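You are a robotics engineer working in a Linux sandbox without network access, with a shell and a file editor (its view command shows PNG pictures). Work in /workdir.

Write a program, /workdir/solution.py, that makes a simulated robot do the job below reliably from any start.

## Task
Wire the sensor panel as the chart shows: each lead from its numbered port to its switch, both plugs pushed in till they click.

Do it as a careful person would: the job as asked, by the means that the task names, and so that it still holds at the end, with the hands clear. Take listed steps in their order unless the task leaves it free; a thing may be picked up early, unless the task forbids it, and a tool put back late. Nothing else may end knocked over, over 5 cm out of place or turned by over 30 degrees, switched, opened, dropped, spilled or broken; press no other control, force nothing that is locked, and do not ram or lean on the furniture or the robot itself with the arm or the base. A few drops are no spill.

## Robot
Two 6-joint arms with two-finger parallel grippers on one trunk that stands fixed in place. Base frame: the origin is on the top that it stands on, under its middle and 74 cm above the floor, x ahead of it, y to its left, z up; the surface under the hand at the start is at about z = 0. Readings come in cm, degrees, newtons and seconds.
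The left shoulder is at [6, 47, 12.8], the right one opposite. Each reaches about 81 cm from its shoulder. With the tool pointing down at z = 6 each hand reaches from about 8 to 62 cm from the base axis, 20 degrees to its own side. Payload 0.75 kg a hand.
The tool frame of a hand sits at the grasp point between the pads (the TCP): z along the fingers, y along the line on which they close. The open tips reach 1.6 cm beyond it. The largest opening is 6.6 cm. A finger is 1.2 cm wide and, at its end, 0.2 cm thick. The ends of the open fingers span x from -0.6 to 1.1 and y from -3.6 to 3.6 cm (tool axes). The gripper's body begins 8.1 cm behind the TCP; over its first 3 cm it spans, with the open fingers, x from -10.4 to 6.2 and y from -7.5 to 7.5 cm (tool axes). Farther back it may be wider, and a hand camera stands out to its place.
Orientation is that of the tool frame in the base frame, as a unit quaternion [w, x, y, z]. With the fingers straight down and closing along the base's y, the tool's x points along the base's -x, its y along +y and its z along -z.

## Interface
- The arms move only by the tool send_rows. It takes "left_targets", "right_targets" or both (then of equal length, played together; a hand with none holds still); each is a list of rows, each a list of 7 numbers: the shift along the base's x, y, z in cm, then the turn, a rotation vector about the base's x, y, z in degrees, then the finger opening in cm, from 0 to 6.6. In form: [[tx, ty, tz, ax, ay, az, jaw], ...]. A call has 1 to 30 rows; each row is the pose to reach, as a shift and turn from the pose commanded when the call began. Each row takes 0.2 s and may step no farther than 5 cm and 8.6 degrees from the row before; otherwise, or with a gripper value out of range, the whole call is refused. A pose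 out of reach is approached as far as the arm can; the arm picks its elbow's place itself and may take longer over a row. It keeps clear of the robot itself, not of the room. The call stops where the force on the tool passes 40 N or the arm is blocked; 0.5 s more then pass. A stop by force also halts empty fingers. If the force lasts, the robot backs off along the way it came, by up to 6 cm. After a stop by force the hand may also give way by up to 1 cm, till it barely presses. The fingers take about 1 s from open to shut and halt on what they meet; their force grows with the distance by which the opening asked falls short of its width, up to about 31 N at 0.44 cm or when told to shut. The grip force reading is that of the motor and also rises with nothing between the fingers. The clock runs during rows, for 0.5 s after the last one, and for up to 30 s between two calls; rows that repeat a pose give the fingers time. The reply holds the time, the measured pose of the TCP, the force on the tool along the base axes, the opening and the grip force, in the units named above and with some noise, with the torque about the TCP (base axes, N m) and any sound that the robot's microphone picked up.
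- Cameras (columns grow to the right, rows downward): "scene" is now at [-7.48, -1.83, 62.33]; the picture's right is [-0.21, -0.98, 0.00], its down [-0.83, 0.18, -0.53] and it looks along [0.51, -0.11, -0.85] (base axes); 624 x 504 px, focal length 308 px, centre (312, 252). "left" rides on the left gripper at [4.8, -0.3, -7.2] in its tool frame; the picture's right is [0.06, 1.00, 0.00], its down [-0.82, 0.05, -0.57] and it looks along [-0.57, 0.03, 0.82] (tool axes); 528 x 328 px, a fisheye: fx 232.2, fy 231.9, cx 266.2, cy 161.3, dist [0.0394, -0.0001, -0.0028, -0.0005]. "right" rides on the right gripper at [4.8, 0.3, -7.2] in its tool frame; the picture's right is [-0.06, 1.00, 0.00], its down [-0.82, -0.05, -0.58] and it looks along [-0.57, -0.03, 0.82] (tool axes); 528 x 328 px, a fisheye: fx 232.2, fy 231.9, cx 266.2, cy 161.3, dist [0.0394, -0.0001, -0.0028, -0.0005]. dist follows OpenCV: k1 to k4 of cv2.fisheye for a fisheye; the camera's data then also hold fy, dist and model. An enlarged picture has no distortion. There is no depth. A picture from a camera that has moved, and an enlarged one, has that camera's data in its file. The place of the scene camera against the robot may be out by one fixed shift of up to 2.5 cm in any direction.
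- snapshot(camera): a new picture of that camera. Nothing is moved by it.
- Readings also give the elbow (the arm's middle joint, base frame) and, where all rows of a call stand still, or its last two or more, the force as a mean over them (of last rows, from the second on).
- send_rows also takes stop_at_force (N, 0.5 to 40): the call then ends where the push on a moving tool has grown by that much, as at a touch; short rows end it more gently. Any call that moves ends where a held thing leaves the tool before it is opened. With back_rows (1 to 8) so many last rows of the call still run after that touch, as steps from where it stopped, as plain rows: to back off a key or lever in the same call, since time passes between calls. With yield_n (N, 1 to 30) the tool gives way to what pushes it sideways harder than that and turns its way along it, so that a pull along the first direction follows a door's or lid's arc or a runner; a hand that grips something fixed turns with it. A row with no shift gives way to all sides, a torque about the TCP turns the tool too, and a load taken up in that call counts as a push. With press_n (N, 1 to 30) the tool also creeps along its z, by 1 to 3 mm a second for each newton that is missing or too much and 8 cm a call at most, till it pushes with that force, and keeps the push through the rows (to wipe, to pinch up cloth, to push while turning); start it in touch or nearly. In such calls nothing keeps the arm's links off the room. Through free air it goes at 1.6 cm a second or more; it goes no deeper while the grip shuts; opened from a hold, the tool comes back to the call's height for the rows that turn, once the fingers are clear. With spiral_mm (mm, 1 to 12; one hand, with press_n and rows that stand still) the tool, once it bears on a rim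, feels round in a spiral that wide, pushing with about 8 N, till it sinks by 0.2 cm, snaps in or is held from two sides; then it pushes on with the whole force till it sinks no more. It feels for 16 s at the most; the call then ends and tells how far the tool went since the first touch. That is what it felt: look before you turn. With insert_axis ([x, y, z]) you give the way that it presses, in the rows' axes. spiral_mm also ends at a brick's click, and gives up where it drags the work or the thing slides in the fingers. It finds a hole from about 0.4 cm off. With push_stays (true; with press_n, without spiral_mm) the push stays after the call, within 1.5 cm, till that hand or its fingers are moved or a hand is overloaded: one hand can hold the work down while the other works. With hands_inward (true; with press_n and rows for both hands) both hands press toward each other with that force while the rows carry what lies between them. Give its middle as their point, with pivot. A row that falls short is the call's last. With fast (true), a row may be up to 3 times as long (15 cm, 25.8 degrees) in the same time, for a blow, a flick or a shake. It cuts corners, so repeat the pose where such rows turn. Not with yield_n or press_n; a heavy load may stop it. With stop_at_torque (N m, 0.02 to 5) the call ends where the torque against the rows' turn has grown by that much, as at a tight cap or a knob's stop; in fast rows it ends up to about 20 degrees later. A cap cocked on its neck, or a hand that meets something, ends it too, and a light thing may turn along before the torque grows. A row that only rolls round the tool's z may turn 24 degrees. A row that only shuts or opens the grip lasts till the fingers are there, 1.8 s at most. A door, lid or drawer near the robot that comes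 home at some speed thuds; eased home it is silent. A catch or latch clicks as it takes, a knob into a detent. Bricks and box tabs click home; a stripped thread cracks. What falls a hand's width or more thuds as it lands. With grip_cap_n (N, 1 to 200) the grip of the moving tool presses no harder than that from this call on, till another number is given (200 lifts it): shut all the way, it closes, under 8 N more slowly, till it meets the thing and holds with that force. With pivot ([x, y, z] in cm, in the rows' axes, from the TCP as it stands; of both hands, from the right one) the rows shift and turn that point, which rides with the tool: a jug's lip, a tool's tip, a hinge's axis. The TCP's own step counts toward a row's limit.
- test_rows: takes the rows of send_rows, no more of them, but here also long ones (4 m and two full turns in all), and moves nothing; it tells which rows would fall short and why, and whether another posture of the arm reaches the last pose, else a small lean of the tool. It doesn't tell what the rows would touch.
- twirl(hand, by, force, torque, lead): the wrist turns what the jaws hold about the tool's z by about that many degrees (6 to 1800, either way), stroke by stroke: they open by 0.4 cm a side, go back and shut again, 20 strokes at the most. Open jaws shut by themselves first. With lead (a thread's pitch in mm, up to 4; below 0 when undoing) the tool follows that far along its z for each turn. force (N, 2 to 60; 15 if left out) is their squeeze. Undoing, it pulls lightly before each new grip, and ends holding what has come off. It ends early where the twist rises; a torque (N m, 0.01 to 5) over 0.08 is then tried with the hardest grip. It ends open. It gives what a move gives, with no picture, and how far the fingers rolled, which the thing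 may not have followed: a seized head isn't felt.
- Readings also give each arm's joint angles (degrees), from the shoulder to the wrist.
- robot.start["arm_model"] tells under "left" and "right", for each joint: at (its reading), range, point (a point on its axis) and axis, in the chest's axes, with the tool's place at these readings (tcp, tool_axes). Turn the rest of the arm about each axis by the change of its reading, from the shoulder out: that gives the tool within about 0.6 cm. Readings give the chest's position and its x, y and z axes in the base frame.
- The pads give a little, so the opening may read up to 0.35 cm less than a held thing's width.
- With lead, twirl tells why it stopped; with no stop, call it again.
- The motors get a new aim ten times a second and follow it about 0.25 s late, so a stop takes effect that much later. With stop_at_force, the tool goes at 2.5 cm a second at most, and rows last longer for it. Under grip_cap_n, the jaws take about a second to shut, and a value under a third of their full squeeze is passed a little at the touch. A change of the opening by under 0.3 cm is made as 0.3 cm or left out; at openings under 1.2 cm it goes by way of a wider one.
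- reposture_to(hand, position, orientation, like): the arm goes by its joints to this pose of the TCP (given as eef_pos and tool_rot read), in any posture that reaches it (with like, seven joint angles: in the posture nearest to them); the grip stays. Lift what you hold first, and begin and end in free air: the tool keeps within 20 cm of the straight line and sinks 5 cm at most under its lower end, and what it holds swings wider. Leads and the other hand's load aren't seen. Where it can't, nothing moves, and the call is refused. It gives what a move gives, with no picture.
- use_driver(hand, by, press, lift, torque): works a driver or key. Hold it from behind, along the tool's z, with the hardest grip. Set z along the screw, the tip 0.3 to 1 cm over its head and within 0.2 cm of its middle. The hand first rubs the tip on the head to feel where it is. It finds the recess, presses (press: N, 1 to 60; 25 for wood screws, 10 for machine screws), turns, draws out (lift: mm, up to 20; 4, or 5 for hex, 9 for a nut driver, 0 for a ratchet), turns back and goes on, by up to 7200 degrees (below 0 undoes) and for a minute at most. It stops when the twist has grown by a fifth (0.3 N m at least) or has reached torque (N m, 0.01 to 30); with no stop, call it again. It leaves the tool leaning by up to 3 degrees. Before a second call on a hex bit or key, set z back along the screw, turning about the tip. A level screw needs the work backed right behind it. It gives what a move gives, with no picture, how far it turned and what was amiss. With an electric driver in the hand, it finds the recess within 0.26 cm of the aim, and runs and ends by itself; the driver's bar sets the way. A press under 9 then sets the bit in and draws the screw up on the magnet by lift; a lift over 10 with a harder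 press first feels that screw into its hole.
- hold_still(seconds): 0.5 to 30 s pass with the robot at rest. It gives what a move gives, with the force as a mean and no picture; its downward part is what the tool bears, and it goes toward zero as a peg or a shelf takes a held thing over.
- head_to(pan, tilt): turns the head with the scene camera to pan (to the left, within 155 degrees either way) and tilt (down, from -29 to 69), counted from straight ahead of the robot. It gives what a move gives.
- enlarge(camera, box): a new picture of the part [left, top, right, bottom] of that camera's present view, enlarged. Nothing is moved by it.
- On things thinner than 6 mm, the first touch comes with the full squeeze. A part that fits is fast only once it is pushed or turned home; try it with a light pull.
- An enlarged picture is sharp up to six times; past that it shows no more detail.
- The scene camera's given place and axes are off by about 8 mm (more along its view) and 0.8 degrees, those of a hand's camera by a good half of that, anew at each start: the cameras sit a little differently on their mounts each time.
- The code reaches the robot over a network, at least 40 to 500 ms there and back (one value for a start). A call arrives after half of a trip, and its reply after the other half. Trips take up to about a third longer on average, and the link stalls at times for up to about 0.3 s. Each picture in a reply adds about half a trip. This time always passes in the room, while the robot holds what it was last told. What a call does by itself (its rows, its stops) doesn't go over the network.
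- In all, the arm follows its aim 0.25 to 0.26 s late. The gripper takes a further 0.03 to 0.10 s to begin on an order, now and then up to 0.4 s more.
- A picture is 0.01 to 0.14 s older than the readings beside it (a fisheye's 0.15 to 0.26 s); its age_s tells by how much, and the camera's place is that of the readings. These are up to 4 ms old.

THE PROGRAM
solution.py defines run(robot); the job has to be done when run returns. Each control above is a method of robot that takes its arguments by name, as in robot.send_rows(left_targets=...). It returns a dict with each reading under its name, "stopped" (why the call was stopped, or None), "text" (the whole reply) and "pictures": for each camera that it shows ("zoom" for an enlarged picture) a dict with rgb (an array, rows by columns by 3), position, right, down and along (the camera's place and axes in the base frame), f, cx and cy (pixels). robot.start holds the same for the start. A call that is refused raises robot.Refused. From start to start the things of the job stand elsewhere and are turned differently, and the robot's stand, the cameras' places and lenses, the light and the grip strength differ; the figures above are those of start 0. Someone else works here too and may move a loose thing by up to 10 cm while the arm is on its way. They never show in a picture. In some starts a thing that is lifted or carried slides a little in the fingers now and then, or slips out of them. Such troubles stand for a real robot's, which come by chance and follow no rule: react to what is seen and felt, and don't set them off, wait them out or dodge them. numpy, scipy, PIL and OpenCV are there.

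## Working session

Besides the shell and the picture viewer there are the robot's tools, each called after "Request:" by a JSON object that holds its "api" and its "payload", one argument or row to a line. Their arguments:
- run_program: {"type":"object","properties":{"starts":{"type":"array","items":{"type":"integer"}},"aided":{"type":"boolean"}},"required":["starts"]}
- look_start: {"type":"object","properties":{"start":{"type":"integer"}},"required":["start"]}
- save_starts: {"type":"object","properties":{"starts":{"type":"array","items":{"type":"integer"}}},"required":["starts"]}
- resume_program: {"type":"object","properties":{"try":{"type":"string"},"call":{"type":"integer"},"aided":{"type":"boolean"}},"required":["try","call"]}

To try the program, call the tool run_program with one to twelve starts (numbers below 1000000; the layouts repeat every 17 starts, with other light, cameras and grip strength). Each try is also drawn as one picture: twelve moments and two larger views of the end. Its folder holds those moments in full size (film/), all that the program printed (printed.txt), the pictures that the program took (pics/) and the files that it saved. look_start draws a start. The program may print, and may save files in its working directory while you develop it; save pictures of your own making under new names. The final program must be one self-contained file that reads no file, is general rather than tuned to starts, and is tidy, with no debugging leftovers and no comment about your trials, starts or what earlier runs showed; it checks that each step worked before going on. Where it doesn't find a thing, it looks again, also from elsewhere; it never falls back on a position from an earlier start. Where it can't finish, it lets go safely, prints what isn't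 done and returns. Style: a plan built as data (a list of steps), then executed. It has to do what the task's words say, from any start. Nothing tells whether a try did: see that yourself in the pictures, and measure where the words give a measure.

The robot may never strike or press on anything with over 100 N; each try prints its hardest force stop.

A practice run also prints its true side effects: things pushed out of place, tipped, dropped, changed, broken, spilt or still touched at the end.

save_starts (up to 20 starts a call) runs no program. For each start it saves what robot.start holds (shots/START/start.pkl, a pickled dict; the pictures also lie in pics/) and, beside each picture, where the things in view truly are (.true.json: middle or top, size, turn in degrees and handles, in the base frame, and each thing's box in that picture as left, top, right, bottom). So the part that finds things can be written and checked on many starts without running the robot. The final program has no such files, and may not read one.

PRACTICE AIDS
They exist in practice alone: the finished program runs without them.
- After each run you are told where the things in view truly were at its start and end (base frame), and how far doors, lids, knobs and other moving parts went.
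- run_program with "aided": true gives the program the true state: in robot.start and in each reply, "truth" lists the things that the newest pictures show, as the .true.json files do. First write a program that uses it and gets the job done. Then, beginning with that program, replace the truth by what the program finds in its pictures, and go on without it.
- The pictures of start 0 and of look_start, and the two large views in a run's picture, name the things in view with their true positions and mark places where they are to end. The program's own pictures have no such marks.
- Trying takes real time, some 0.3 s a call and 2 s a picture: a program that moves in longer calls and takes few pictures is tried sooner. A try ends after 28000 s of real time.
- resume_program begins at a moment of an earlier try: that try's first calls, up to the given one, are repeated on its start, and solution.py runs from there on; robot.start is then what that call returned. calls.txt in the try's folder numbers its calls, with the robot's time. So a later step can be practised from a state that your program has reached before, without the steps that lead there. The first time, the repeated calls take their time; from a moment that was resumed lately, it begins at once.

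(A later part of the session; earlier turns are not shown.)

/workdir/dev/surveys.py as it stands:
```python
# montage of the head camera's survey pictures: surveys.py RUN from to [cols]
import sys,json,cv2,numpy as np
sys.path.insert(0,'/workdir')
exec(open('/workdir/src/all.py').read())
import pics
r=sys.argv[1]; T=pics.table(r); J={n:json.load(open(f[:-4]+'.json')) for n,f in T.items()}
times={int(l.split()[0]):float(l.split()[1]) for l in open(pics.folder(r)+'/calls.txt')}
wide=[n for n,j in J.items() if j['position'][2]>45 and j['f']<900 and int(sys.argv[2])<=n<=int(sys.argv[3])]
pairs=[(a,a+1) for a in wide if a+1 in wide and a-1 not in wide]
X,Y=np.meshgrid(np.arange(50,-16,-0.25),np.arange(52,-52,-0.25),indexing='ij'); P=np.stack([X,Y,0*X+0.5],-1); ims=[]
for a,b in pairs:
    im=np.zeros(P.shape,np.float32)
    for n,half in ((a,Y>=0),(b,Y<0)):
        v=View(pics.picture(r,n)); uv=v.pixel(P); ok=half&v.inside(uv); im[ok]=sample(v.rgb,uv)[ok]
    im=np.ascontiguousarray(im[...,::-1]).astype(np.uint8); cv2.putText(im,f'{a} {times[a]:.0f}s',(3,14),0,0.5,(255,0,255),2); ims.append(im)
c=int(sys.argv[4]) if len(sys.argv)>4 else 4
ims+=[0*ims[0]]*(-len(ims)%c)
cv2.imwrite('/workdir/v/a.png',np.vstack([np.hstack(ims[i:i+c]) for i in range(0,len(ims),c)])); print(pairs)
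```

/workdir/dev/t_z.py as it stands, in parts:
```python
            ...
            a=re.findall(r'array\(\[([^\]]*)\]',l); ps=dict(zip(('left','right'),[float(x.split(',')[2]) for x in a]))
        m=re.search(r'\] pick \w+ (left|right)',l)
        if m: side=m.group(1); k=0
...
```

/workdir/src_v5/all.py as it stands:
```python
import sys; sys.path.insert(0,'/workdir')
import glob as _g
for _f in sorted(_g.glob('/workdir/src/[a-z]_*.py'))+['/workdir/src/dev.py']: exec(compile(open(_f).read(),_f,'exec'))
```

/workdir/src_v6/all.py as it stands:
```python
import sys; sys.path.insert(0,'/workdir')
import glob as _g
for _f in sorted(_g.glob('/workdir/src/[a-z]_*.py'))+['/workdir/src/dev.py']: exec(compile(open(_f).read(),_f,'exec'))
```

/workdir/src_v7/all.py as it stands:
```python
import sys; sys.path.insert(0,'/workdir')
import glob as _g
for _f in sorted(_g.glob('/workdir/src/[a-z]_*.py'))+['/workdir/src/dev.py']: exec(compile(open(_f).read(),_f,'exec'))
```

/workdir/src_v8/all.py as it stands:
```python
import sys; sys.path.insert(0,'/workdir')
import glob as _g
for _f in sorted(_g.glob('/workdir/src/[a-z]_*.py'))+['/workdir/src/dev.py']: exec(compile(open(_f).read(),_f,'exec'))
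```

View /workdir/v/b.png

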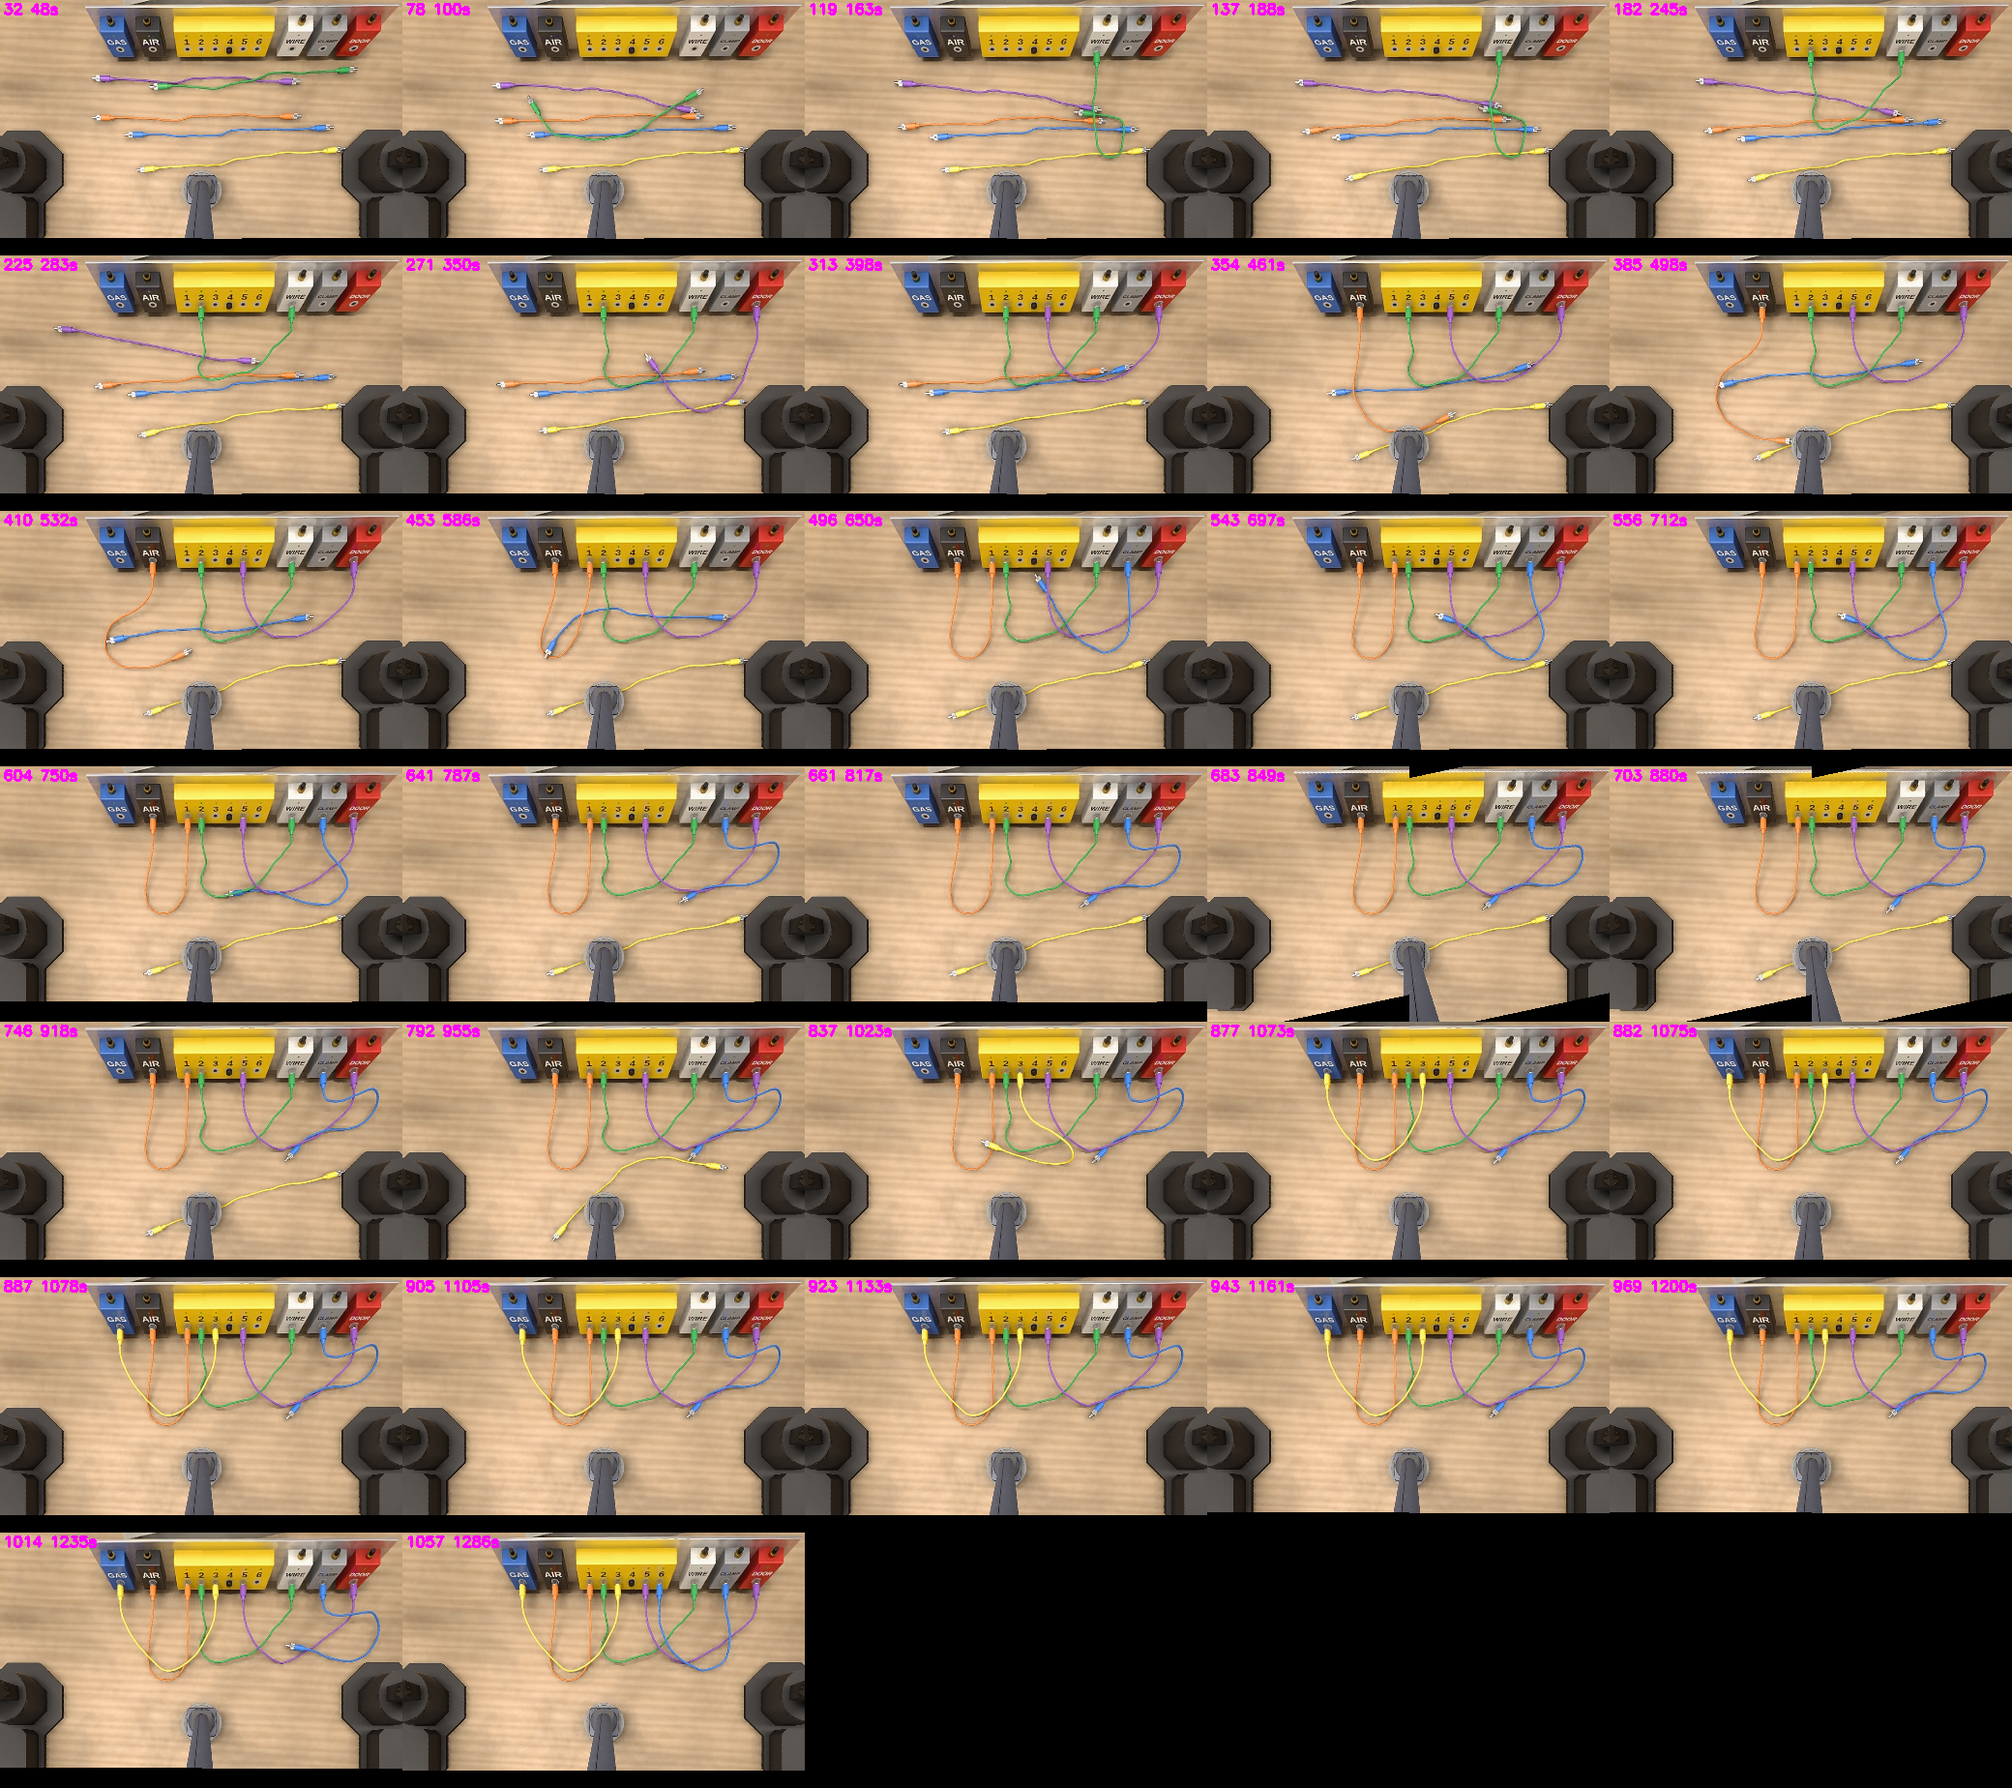

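```bash
cd /workdir && sed -n '887,945p' runs/048_start1000/calls.txt | tr '\n' ';'; cat pics.py | head -40; cat mont.py | head -30
```

```text
887 1077.5 s enlarge;888 1077.6 s enlarge;889 1077.7 s enlarge;890 1078.2 s enlarge;891 1078.8 s enlarge;892 1079.8 s test_rows;893 1086.1 s send_rows;894 1087.5 s send_rows;895 1087.5 s enlarge;896 1087.8 s test_rows;897 1091.0 s send_rows;898 1091.0 s enlarge;899 1093.6 s send_rows;900 1095.1 s send_rows;901 1096.8 s send_rows;902 1096.9 s test_rows;903 1099.0 s send_rows;904 1105.0 s send_rows;905 1105.1 s enlarge;906 1105.2 s enlarge;907 1105.2 s enlarge;908 1105.7 s enlarge;909 1106.4 s enlarge;910 1107.2 s test_rows;911 1113.6 s send_rows;912 1115.0 s send_rows;913 1115.0 s enlarge;914 1115.3 s test_rows;915 1118.5 s send_rows;916 1118.5 s enlarge;917 1121.2 s send_rows;918 1122.9 s send_rows;919 1124.7 s send_rows;920 1124.7 s test_rows;921 1126.8 s send_rows;922 1132.8 s send_rows;923 1132.9 s enlarge;924 1133.0 s enlarge;925 1133.1 s enlarge;926 1133.5 s enlarge;927 1134.2 s enlarge;928 1135.1 s test_rows;929 1141.4 s send_rows;930 1143.0 s send_rows;931 1143.0 s enlarge;932 1143.3 s test_rows;933 1145.9 s send_rows;934 1145.9 s enlarge;935 1148.4 s send_rows;936 1150.2 s send_rows;937 1151.9 s send_rows;938 1152.0 s test_rows;939 1154.1 s send_rows;940 1159.7 s send_rows;941 1160.8 s head_to;942 1160.9 s snapshot;943 1161.0 s enlarge;944 1161.0 s enlarge;945 1161.1 s enlarge;import sys,glob,subprocess,json
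import numpy as np
from PIL import Image
def folder(r): return (glob.glob(f'/workdir/runs/{r}') or glob.glob(f'/workdir/runs/{r}*'))[0]
def table(r):
    run=folder(r); calls=[int(l.split()[0]) for l in open(run+'/calls.txt') if 'enlarge' in l]
    return dict(zip(calls,sorted(glob.glob(run+'/pics/*_zoom.png'),key=lambda f:int(f.split('/')[-1].split('_')[0]))))
def picture(r,n):
    f=table(r)[n]; j=json.load(open(f[:-4]+'.json')); j['rgb']=np.array(Image.open(f).convert('RGB')); return j
if __name__=='__main__':
    import os,shutil
    if os.path.exists('/workdir/v/a.png'): os.remove('/workdir/v/a.png')
    T=table(sys.argv[1]); fs=[]
    for n in sys.argv[4:]: shutil.copy(T[max(k for k in T if k<=int(n))],f'/workdir/v/{n}.png'); fs.append(f'/workdir/v/{n}.png')
    subprocess.run(['python3','/workdir/mont.py','/workdir/v/a.png',sys.argv[2],sys.argv[3]]+fs)
    for f in fs: os.remove(f)
import sys
from PIL import Image
# usage: mont.py out cols scale files...
out,cols,sc=sys.argv[1],int(sys.argv[2]),float(sys.argv[3]); fs=sys.argv[4:]
ims=[Image.open(f).convert('RGB') for f in fs]
ims=[i.resize((int(i.width*sc),int(i.height*sc)),Image.LANCZOS) if sc!=1 else i for i in ims]
w=max(i.width for i in ims); h=max(i.height for i in ims)
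W=Image.new('RGB',(w*min(cols,len(ims)),h*((len(ims)+cols-1)//cols)))
from PIL import ImageDraw
d=ImageDraw.Draw(W)
for k,i in enumerate(ims):
    W.paste(i,((k%cols)*w,(k//cols)*h)); d.text(((k%cols)*w+3,(k//cols)*h+3),fs[k].split('/')[-1][:-4],fill=(255,0,255))
W.save(out)
```

```bash
cd /workdir && python3 pics.py 048_start1000 3 0.8 895 898 913 916 931 934
```

```text
(no output)
```

View /workdir/v/a.png

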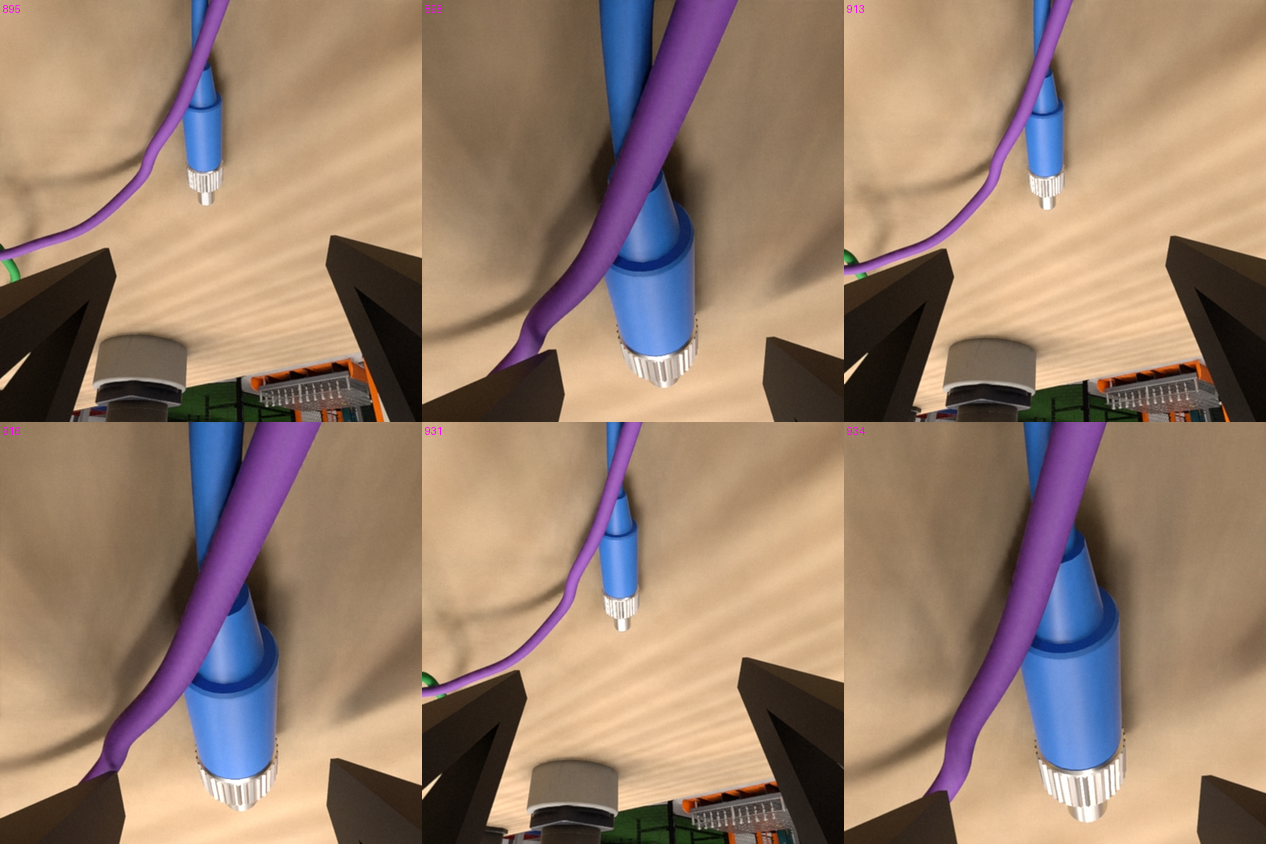

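```bash
cd /workdir && for f in runs/0[34]*/printed.txt; do grep -o 'limit at [0-9]* N' $f | awk -v f=$f '{print $3, f}'; done | sort -rn | head -20; ls -d runs/0[34]* | wc -l
```

```text
61 runs/044_start77/printed.txt
56 runs/048_start1000/printed.txt
53 runs/044_start77/printed.txt
52 runs/046_start93/printed.txt
52 runs/044_start84/printed.txt
46 runs/048_start1011/printed.txt
46 runs/046_start93/printed.txt
44 runs/036_start34/printed.txt
43 runs/048_start1000/printed.txt
43 runs/042_start58/printed.txt
41 runs/048_start1000/printed.txt
41 runs/041_start32/printed.txt
41 runs/041_start32/printed.txt
40 runs/048_start1011/printed.txt
40 runs/048_start1011/printed.txt
40 runs/048_start1002/printed.txt
40 runs/047_start96/printed.txt
40 runs/046_start93/printed.txt
40 runs/044_start84/printed.txt
40 runs/044_start84/printed.txt
143
```

```bash
cd /workdir && cat runs/04[3-9]*/printed.txt | sed -E 's/(orange|yellow|green|blue|purple)/C/; s/row [0-9]+/row/; s/[0-9]+ N/N/; s/(left|right)/H/; s/socket [0-9]+/socket/' | cut -c1-90 | sort | uniq -c | sort -rn; ls -d runs/04[3-9]* | wc -l
```

```text
    300 let_go: the H arm fell short
     83 plug_in: no C plug is in view
     68 plug_in: another lead lies across the C plug
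     67 All leads are plugged in as the chart shows.
     50 plug_in: the H arm fell short
     25 The C plug isn't home in its socket.
     24 survey: the H arm fell short
     23 plug_in: another lead came up with the C plug
     19 plug_in: the fingers missed the C cord
     16 plug_in: the C plug isn't where it was
     16 plug_in: the C plug can't be taken in its socket
     15 plug_in: the fingers didn't close on the C plug alone
     12 plug_in: stopped in row (H hand): the force on the tool passed its limit at N (the reading
      8 plug_in: the C plug has moved
      8 plug_in: stopped in row (H hand): the held thing left the tool; the commanded pose is now 
      8 measure_panel: the H hand doesn't see the sockets
      8 The C plug has come out of its socket.
      7 Not done: the C lead isn't in socket from the H.
      5 let_go: stopped in row (H hand): the force on the tool passed its limit at N (the readings
      3 plug_in: the C plug is out of reach
      3 plug_in: the C plug has turned in the fingers
      2 plug_in: the pin or the socket can't be seen well
      2 plug_in: the C plug didn't click in
      1 plug_in: the C plug has slipped out
      1 plug_in: stopped in row (H hand): the arm was blocked; the commanded pose is now the measu
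      1 [2, 0, 0] ["H hand would fall short: row (row 1: the arm would meet the robot's body; shor
      1 [0, 2, 2] ['every row is in reach']
      1 [0, 2, 0] ['every row is in reach']
      1 [0, 0, 4] ["H hand would fall short: row (row 1: the arm would meet the robot's body; shor
      1 [0, 0, 2] ["H hand would fall short: row (row 1: the arm would meet the robot's body; shor
      1 [0, 0, 0] ['every row is in reach']
      1 [0, 0, 0.5] ["H hand would fall short: row (row 1: the arm would meet the robot's body; sh
      1 [0, 0, -1] ['every row is in reach']
      1 [0, -2, 0] ["H hand would fall short: row (row 1: the arm would meet the robot's body; sho
      1 [-2, 2, 2] ['every row is in reach']
      1 [-2, 0, 0] ['every row is in reach']
      1 ['H_eef_pos: [24.22, 49.01, 26.82]', 'left_tool_rot: [-0.006, 0.003, 1.0, 0.001]', 'left_j
      1 ['H_eef_pos: [-11.14, 10.19, 9.38]', 'left_tool_rot: [-0.175, 0.833, -0.512, -0.114]', 'le
      1 Nothing is wired: measure_panel failed.
73
```

```bash
cd /workdir && python3 dev/surveys.py 049_start1016 0 420 4; awk '$1>=180 && $1<=300' runs/049_start1016/calls.txt | awk '{printf "%s %s %s;", $1,$2,substr($4,1,4)}'
```

```text
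[(31, 32), (77, 78), (119, 120), (150, 151), (163, 164), (225, 226), (329, 330), (372, 373), (418, 419)]
180 289.5 send;181 291.6 send;182 293.2 send;183 294.6 send;184 296.6 send;185 297.8 send;186 299.0 send;187 299.3 test;188 299.6 test;189 299.9 test;190 300.2 test;191 300.5 test;192 300.9 test;193 301.9 send;194 302.1 test;195 302.4 test;196 302.7 test;197 303.0 test;198 303.3 test;199 303.6 test;200 304.6 send;201 304.9 test;202 305.2 test;203 305.5 test;204 305.8 test;205 306.1 test;206 307.1 send;207 308.1 send;208 309.1 send;209 309.4 test;210 309.7 test;211 310.0 test;212 311.1 send;213 311.3 test;214 311.6 test;215 311.9 test;216 312.9 send;217 313.2 test;218 313.5 test;219 313.8 test;220 314.8 send;221 321.6 send;222 326.6 send;223 328.0 head;224 328.3 snap;225 328.8 enla;226 329.2 enla;227 329.6 enla;228 330.6 test;229 337.4 send;230 341.0 send;231 342.6 send;232 342.9 enla;233 343.5 test;234 346.3 send;235 346.6 enla;236 348.9 send;237 350.7 send;238 352.1 send;239 354.1 send;240 354.4 enla;241 361.5 send;242 364.9 send;243 371.7 send;244 373.9 send;245 375.9 send;246 376.2 enla;247 378.9 send;248 379.2 enla;249 381.9 send;250 382.2 enla;251 384.6 send;252 384.9 enla;253 387.2 send;254 387.5 enla;255 389.8 send;256 390.2 enla;257 392.6 send;258 392.9 enla;259 394.6 send;260 396.0 send;261 397.4 send;262 398.8 send;263 400.2 send;264 401.8 send;265 403.2 send;266 404.6 send;267 406.0 send;268 407.4 send;269 408.8 send;270 410.2 send;271 411.8 send;272 414.2 send;273 414.5 enla;274 417.0 send;275 417.3 enla;276 420.1 send;277 420.4 enla;278 422.6 send;279 422.9 enla;280 425.3 send;281 425.6 enla;282 428.1 send;283 428.4 enla;284 430.6 send;285 430.9 enla;286 432.9 send;287 434.3 send;288 435.7 send;289 437.1 send;290 438.5 send;291 439.9 send;292 441.3 send;293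 442.7 send;294 444.1 send;295 445.5 send;296 446.9 send;297 448.3 send;298 449.7 send;299 451.3 send;300 453.7 send;
```

View /workdir/v/a.png

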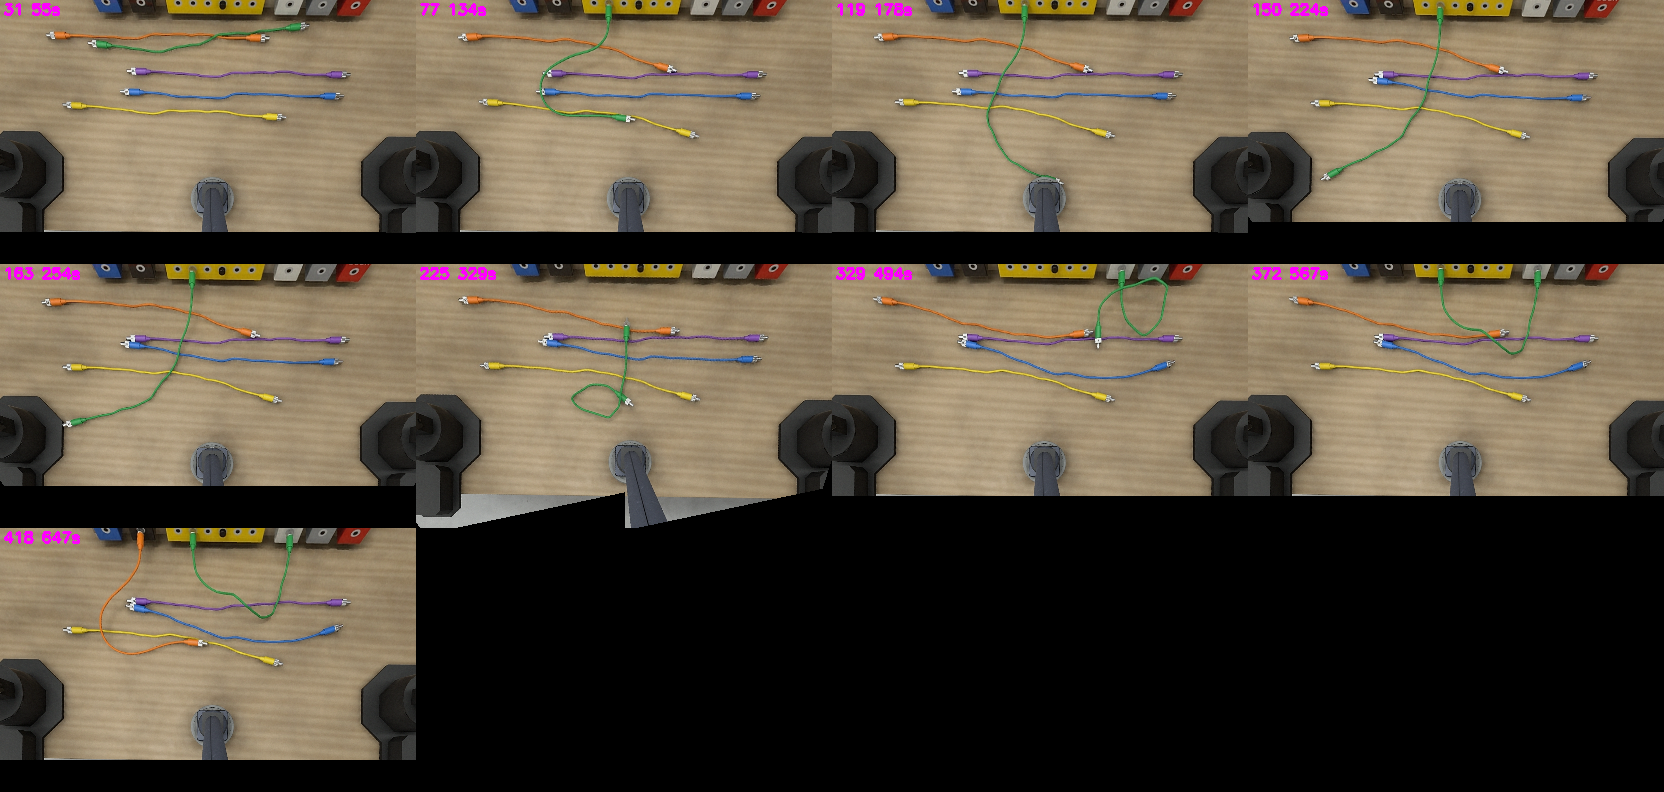

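```bash
cd /workdir && awk '$1>=163 && $1<=187' runs/049_start1016/calls.txt | awk '{printf "%s %s %s;", $1,$2,substr($4,1,4)}'; cat > solution.py <<'EOF'
def run(robot):
    print(robot.start["text"])
    robot.snapshot(camera="scene"); robot.snapshot(camera="left")
EOF
```

```text
163 254.1 enla;164 254.5 enla;165 255.0 enla;166 256.0 test;167 262.5 send;168 264.3 send;169 264.5 enla;170 265.1 test;171 267.5 send;172 267.8 enla;173 270.1 send;174 271.9 send;175 273.1 send;176 275.3 send;177 275.6 enla;178 281.7 send;179 286.9 send;180 289.5 send;181 291.6 send;182 293.2 send;183 294.6 send;184 296.6 send;185 297.8 send;186 299.0 send;187 299.3 test;
```

Request:
{"api": "resume_program", "payload": {
  "try": "049_start1016",
  "call": 180,
  "aided": true
}}

```text
start 1016: the program ran to its end; ended at 290 s after 2 calls; force stops 0; side effects: sensor green lead b is still touched; picture: runs/050_start1016/film.png
truly, at the start (base frame, cm): orange lead middle [40.4, 13.8, 0.3]; orange plug middle [39.9, 38.3, 0.7], turned 5.0 degrees; orange plug middle [40.0, -10.7, 0.7], turned 176.0 degrees; green lead middle [39.3, 3.9, 0.4]; green plug middle [37.9, 28.1, 0.7], turned -2.0 degrees; green plug middle [42.8, -20.3, 0.7], turned -177.0 degrees; yellow lead middle [21.8, 9.6, 0.3]; yellow plug middle [22.8, 34.0, 0.7], turned 1.0 degrees; yellow plug middle [20.7, -14.9, 0.7], turned 174.0 degrees; purple lead middle [31.4, -6.0, 0.3]; purple plug middle [31.4, 18.5, 0.7], turned 3.0 degrees; purple plug middle [31.2, -30.5, 0.7], turned 176.0 degrees; blue lead middle [26.0, -4.5, 0.3]; blue plug middle [26.3, 20.0, 0.7], turned 176.0 degrees; blue plug middle [26.0, -29.0, 0.7], turned 3.0 degrees; wiring chart middle [67.9, 0.3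, 17.3], turned -86.0 degrees
truly, at the end (base frame, cm): orange lead middle [38.2, 15.0, 0.3]; orange plug middle [39.5, 39.3, 0.7], turned 28.0 degrees; orange plug middle [32.7, -8.7, 0.7], turned 161.0 degrees; green lead middle [29.3, 3.6, 13.0]; green plug middle [42.6, 4.7, 5.5], turned -137.0 degrees; green plug middle [23.0, 9.2, 9.1], turned -120.0 degrees; yellow lead middle [21.8, 9.6, 0.3]; yellow plug middle [23.5, 33.9, 0.7], turned 99.0 degrees; yellow plug middle [16.6, -14.3, 0.7], turned 88.0 degrees; purple lead middle [31.1, -6.0, 0.3]; purple plug middle [30.8, 18.5, 0.7], turned 88.0 degrees; purple plug middle [31.3, -30.5, 0.7], turned 99.0 degrees; blue lead middle [26.7, -4.4, 0.3]; blue plug middle [29.2, 19.9, 0.7], turned 172.0 degrees; blue plug middle [25.9, -28.9, 0.7], turned 5.0 degrees; wiring chart middle [67.9, 0.3, 17.3], turned -86.0 degrees
t: 289.5
left_eef_pos: [24.12, 8.16, 10.19]
left_tool_rot: [-0.173, 0.908, -0.203, -0.324]
left_force: [9.9, 21.4, -12.1]
left_moment: [0.89, 0.58, 2.16]
left_gripper_width: 1.31
left_finger_force: 25.0
left_joint angles: [59.2, 46.6, 0.0, 51.6, 14.9, 122.4, -142.8]
left_elbow: [19.28, 24.79, 29.09]
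right_eef_pos: [23.93, -49.45, 28.13]
right_tool_rot: [0.016, 0.013, 1.0, -0.012]
right_force: [-0.2, 0.4, 0.1]
right_moment: [0.0, -0.03, 0.0]
right_gripper_width: 6.59
right_finger_force: 0.0
right_joint angles: [-6.5, -33.7, 0.0, 110.1, -1.2, 101.8, -5.2]
right_elbow: [-5.6, -45.71, 41.11]
left joints allow a turn about the tool's z of: [20.0, -320.0]
chest position: [-0.01, 0.0, 12.81]
chest axes: [[1.0, 0.0, -0.0002], [0.0, 1.0, 0.0], [0.0002, 0.0, 1.0]]
head pan, tilt: [-0.1, 48.9]
```

Request:
{"api": "resume_program", "payload": {
  "try": "049_start1016",
  "call": 176
}}

```text
start 1016: the program ran to its end; ended at 276 s after 2 calls; force stops 0; side effects: sensor green lead b is still touched; picture: runs/051_start1016/film.png
truly, at the start (base frame, cm): orange lead middle [40.4, 13.8, 0.3]; orange plug middle [39.9, 38.3, 0.7], turned 5.0 degrees; orange plug middle [40.0, -10.7, 0.7], turned 176.0 degrees; green lead middle [39.3, 3.9, 0.4]; green plug middle [37.9, 28.1, 0.7], turned -2.0 degrees; green plug middle [42.8, -20.3, 0.7], turned -177.0 degrees; yellow lead middle [21.8, 9.6, 0.3]; yellow plug middle [22.8, 34.0, 0.7], turned 1.0 degrees; yellow plug middle [20.7, -14.9, 0.7], turned 174.0 degrees; purple lead middle [31.4, -6.0, 0.3]; purple plug middle [31.4, 18.5, 0.7], turned 3.0 degrees; purple plug middle [31.2, -30.5, 0.7], turned 176.0 degrees; blue lead middle [26.0, -4.5, 0.3]; blue plug middle [26.3, 20.0, 0.7], turned 176.0 degrees; blue plug middle [26.0, -29.0, 0.7], turned 3.0 degrees; wiring chart middle [67.9, 0.3, 17.3], turned -86.0 degrees
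truly, at the end (base frame, cm): orange lead middle [38.2, 15.0, 0.3]; orange plug middle [39.5, 39.3, 0.7], turned 28.0 degrees; orange plug middle [32.7, -8.7, 0.7], turned 161.0 degrees; green lead middle [22.2, 15.0, 6.1]; green plug middle [42.8, 5.1, 5.0], turned -77.0 degrees; green plug middle [10.2, 33.6, 11.2], turned 174.0 degrees; yellow lead middle [21.8, 9.6, 0.3]; yellow plug middle [23.5, 33.9, 0.7], turned 99.0 degrees; yellow plug middle [16.6, -14.3, 0.7], turned 88.0 degrees; purple lead middle [31.1, -6.0, 0.3]; purple plug middle [30.8, 18.5, 0.7], turned 88.0 degrees; purple plug middle [31.3, -30.5, 0.7], turned 99.0 degrees; blue lead middle [26.7, -4.4, 0.3]; blue plug middle [29.2, 19.9, 0.7], turned 172.0 degrees; blue plug middle [25.9, -28.9, 0.7], turned 5.0 degrees
t: 275.3
left_eef_pos: [11.1, 32.34, 12.41]
left_tool_rot: [0.152, -0.649, 0.662, 0.342]
left_force: [0.5, 0.3, -4.7]
left_moment: [-0.13, -0.06, -0.01]
left_gripper_width: 1.28
left_finger_force: 25.0
left_joint angles: [70.2, -3.3, 0.0, 126.3, 0.5, 101.0, 158.9]
left_elbow: [7.38, 42.99, 43.09]
right_eef_pos: [23.93, -49.44, 28.13]
right_tool_rot: [0.016, 0.013, 1.0, -0.012]
right_force: [-0.2, 0.3, 0.1]
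right_moment: [0.0, -0.03, 0.0]
right_gripper_width: 6.59
right_finger_force: 0.0
right_joint angles: [-6.5, -33.7, 0.0, 110.1, -1.2, 101.8, -5.2]
right_elbow: [-5.6, -45.71, 41.11]
left joints allow a turn about the tool's z of: [330.0, -10.0]
chest position: [-0.01, 0.0, 12.81]
chest axes: [[1.0, 0.0, 0.0], [0.0, 1.0, 0.0], [0.0, 0.0, 1.0]]
head pan, tilt: [-0.1, 48.9]
```

```bash
cd /workdir && ls runs/050_start1016/pics | tail -6; f=$(ls runs/050_start1016/pics/*_scene.png | tail -1); g=$(ls runs/050_start1016/pics/*_left.png | tail -1); python3 mont.py v/a.png 2 1.3 $f $g
```

```text
215_scene.json
215_scene.png
216_left.json
216_left.png
```

View /workdir/v/a.png

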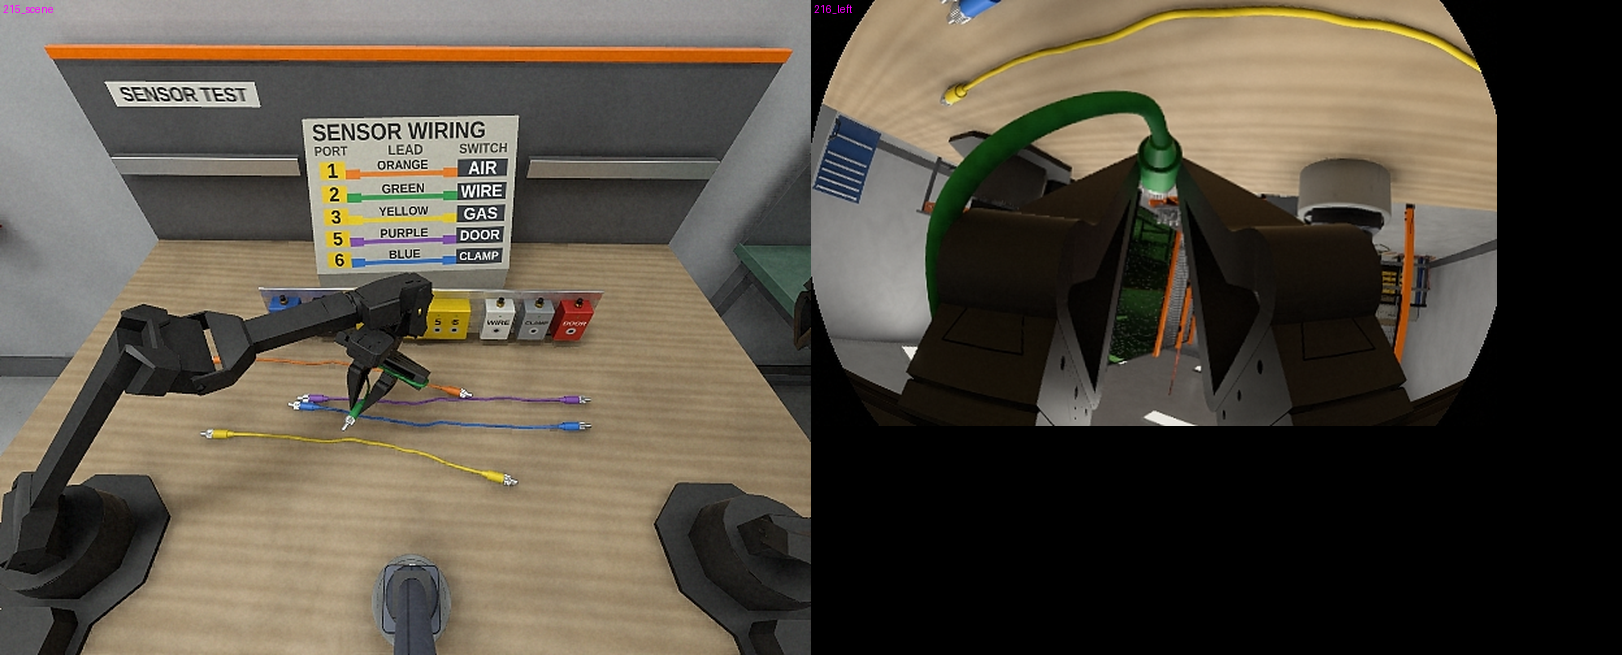

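```bash
cd /workdir && cp -r src src_v9 && cat dev/ed.py; for f in dev/x*.py dev/t_seat.py dev/t_letgo.py; do echo "## $f"; head -30 $f | cut -c1-200; done
```

```text
def sub(path, old, new):
    s=open(path).read(); assert s.count(old)==1,(path,s.count(old),old[:60]); open(path,'w').write(s.replace(old,new))
def between(path, a, b, new):
    s=open(path).read(); i=s.index(a); j=s.index(b,i) if b else len(s); open(path,'w').write(s[:i]+new+s[j:])
V,A,H,G,J=('/workdir/src/'+n for n in ('c_vision.py','b_arm.py','d_hand.py','e_grasp.py','f_job.py'))
## dev/x1.py
def run(robot):
    job=Job(robot); job.park(); H=job.hands[1]
    def test(poses,show=False):
        o,T=forward(H.side,H.aim)
        r=robot.test_rows(right_targets=[np.r_[p-o,turn_vector(R@T.T),3].tolist() for p,R in poses])
        if show: note(r)
        return r
    pl=Plug(np.array([19.4,-40.9,.7]),level(-79)); p,R=Grasp(H,0,28,0).pose(pl)
    test([(p+12*UP,R),(p,R)],True); test([(p+12*UP,R)],True); test([(p+[10,10,0],R)],True)
    job.travel(H,p+12*UP,R); 
    o,T=forward(H.side,H.aim)
    r=robot.send_rows(right_targets=[[0,0,-2*k,0,0,0,3] for k in range(1,6)]); note(r['text'],r['stopped'])
    r=robot.send_rows(right_targets=[[0,0,2*k,0,0,0,3] for k in range(1,4)]); note(r['text'],r['stopped'])
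## dev/x2.py
def run(robot):
    import pickle
    job=Job(robot); job.park(); H=job.hands[1]; rng=np.random.default_rng(0); out=[]
    o,T=forward(H.side,H.aim)
    while len(out)<500:
        m=np.array([rng.uniform(2,32),rng.uniform(-56,14),.7]); h=rng.uniform(-180,180)
        if min(length(m[:2]),length(m[:2]-[6,-47]))>25: continue
        way=(0,rng.choice([15,28,42]),rng.choice([0,0,-15,15]))
        p,R=Grasp(H,*way).pose(Plug(m,level(h))); p=p+rng.choice([0,0,0,6,12])*UP; q=inverse('right',p,R); top=np.r_[p[:2],20]
        if leeway(q)<0 or leeway(inverse('right',top,R))<-3: continue
        path=route('right',H.aim,inverse('right',top,R),lambda p,R:True); path=path[::-1][::len(path)//14+1][::-1]
        poses=[forward('right',x) for x in path]+[(p,R)]
        r=robot.test_rows(right_targets=[np.r_[a-o,turn_vector(b@T.T),3].tolist() for a,b in poses])
        out.append((p,R,h,way,len(poses),r['text']))
    pickle.dump(out,open('self.pkl','wb'))
## dev/x3.py
def aloft(hand, p, lean):
    return p, tool(heading_of(p - SHOULDERS[hand.side]), lean)
def run(robot):
    job=Job(robot)
    execute(job, FIRST_STEPS)
    panel=job.panel
    def snap():
        robot.snapshot(camera='scene')
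    for colour,socket,P in (('green',7,(15,4)),('orange',1,(15,-6)),('purple',9,(15,0))):
        job.survey()
        plug,other=job.ends(colour,socket); grasp=job.choose_grasp(plug,socket); hand=grasp.hand
        held=job.pick(colour,plug,grasp)
        up=np.array([min(hand.p[0],24),hand.p[1],26.])
        if leeway(inverse(hand.side,up,hand.R))>0: hand.glide(up,hand.R,2)
        snap()
        P=np.array([*P,0.]); out=unit((P-SHOULDERS[hand.side])*[1,1,0])
        top=aloft(hand,P+3*out+53*UP,88); note('top',inverse(hand.side,*top))
        job.travel(hand,*top); snap(); robot.hold_still(seconds=1.5); snap()
        p,R=pose_for(held,Plug(panel.sockets[socket]-(TIP+5)*panel.normal,panel.normal)); p=lifted(panel,p,TRAVEL_HEIGHT)
        spin=turn_vector(R@top[1].T); path=[]
        for t in np.linspace(0,1,26)[1:]:
            q=top[0]+np.sin(t*np.pi/2)*(p-top[0])*[1,1,0]+(1-np.cos(t*np.pi/2))*(p-top[0])*UP
            path.append(inverse(hand.side,q,turn(t*spin)@top[1]))
        note('leeway',[round(leeway(q)) for q in path]); note(np.array(path)[::4])
        hand.follow(path[:9]); snap(); hand.follow(path[9:17]); snap(); hand.follow(path[17:]); snap()
        held=job.look_at_held(hand,colour,held)[0]
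        job.insert(hand,colour,held,socket,0)
        execute(job,[(Job.plug_in,colour,job.wiring[colour][1])],3)
    job.survey()
## dev/x4.py
def run(robot):
    for pan,tilt in ((0,56),(-12,58)):
        robot.head_to(pan=pan,tilt=tilt)
        sc=View(robot.snapshot(camera='scene')['pictures']['scene'])
        for y in (-4,-30,14):
            uv=sc.pixel(np.array([37.,y,5])); robot.enlarge(camera='scene',box=[int(b) for b in np.r_[uv-[52,42],uv+[52,42]]])
## dev/t_seat.py
exec(open('/workdir/src/all.py').read())
import pics
from PIL import Image
found,n=find_sockets([View(pics.picture('020',k)) for k in (13,14)],np.array([38.,-8,7])); S=np.array([c for c,_ in found])
fs=sorted(glob.glob('runs/022_start0/pics/*_zoom.png'))[-6:]
P={0:'yellow',2:'orange',3:'green',4:'yellow',5:'purple',7:'green',8:'blue',9:'purple',1:'orange',6:'blue'}
for f in fs:
    j=json.load(open(f[:-4]+'.json')); j['rgb']=np.array(Image.open(f).convert('RGB')); v=View(j); print(f)
    for k,c in P.items():
        g=Plug(S[k]-COLLAR*n,n)
        if v.inside(v.pixel(g.at(np.array([-4,1]))),15).all():
            r=fit_plug(v,c,g); o=v.hit(v.pixel(r.origin),5*UP)-g.origin
            print(' ',k,c,o,round(heading_of(r.axis)),round(pitch_of(r.axis)),round(r.score,2))
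## dev/t_letgo.py
def run(robot):
    robot.start.setdefault("pictures", {})
    for s in ("left", "right"):
        robot.start["pictures"][s] = robot.snapshot(camera=s)["pictures"][s]
    job = Job(robot)
    job.panel = Panel(np.array([[44.5, y, 5] for y in (29, 22, 13.5, 10, 6.6, 0, -3.5, -12, -19.5, -27)]), level(0), None)
    for h in job.hands:
        if h.width < 2: h.jaw = 0
        print(h.side, h.flipped, h.p, robot.start[h.side + "_joint angles"])
    recover(job)
    r = robot.hold_still(seconds=0.5)
    print(r["left_joint angles"], r["left_eef_pos"], r["left_gripper_width"])
```

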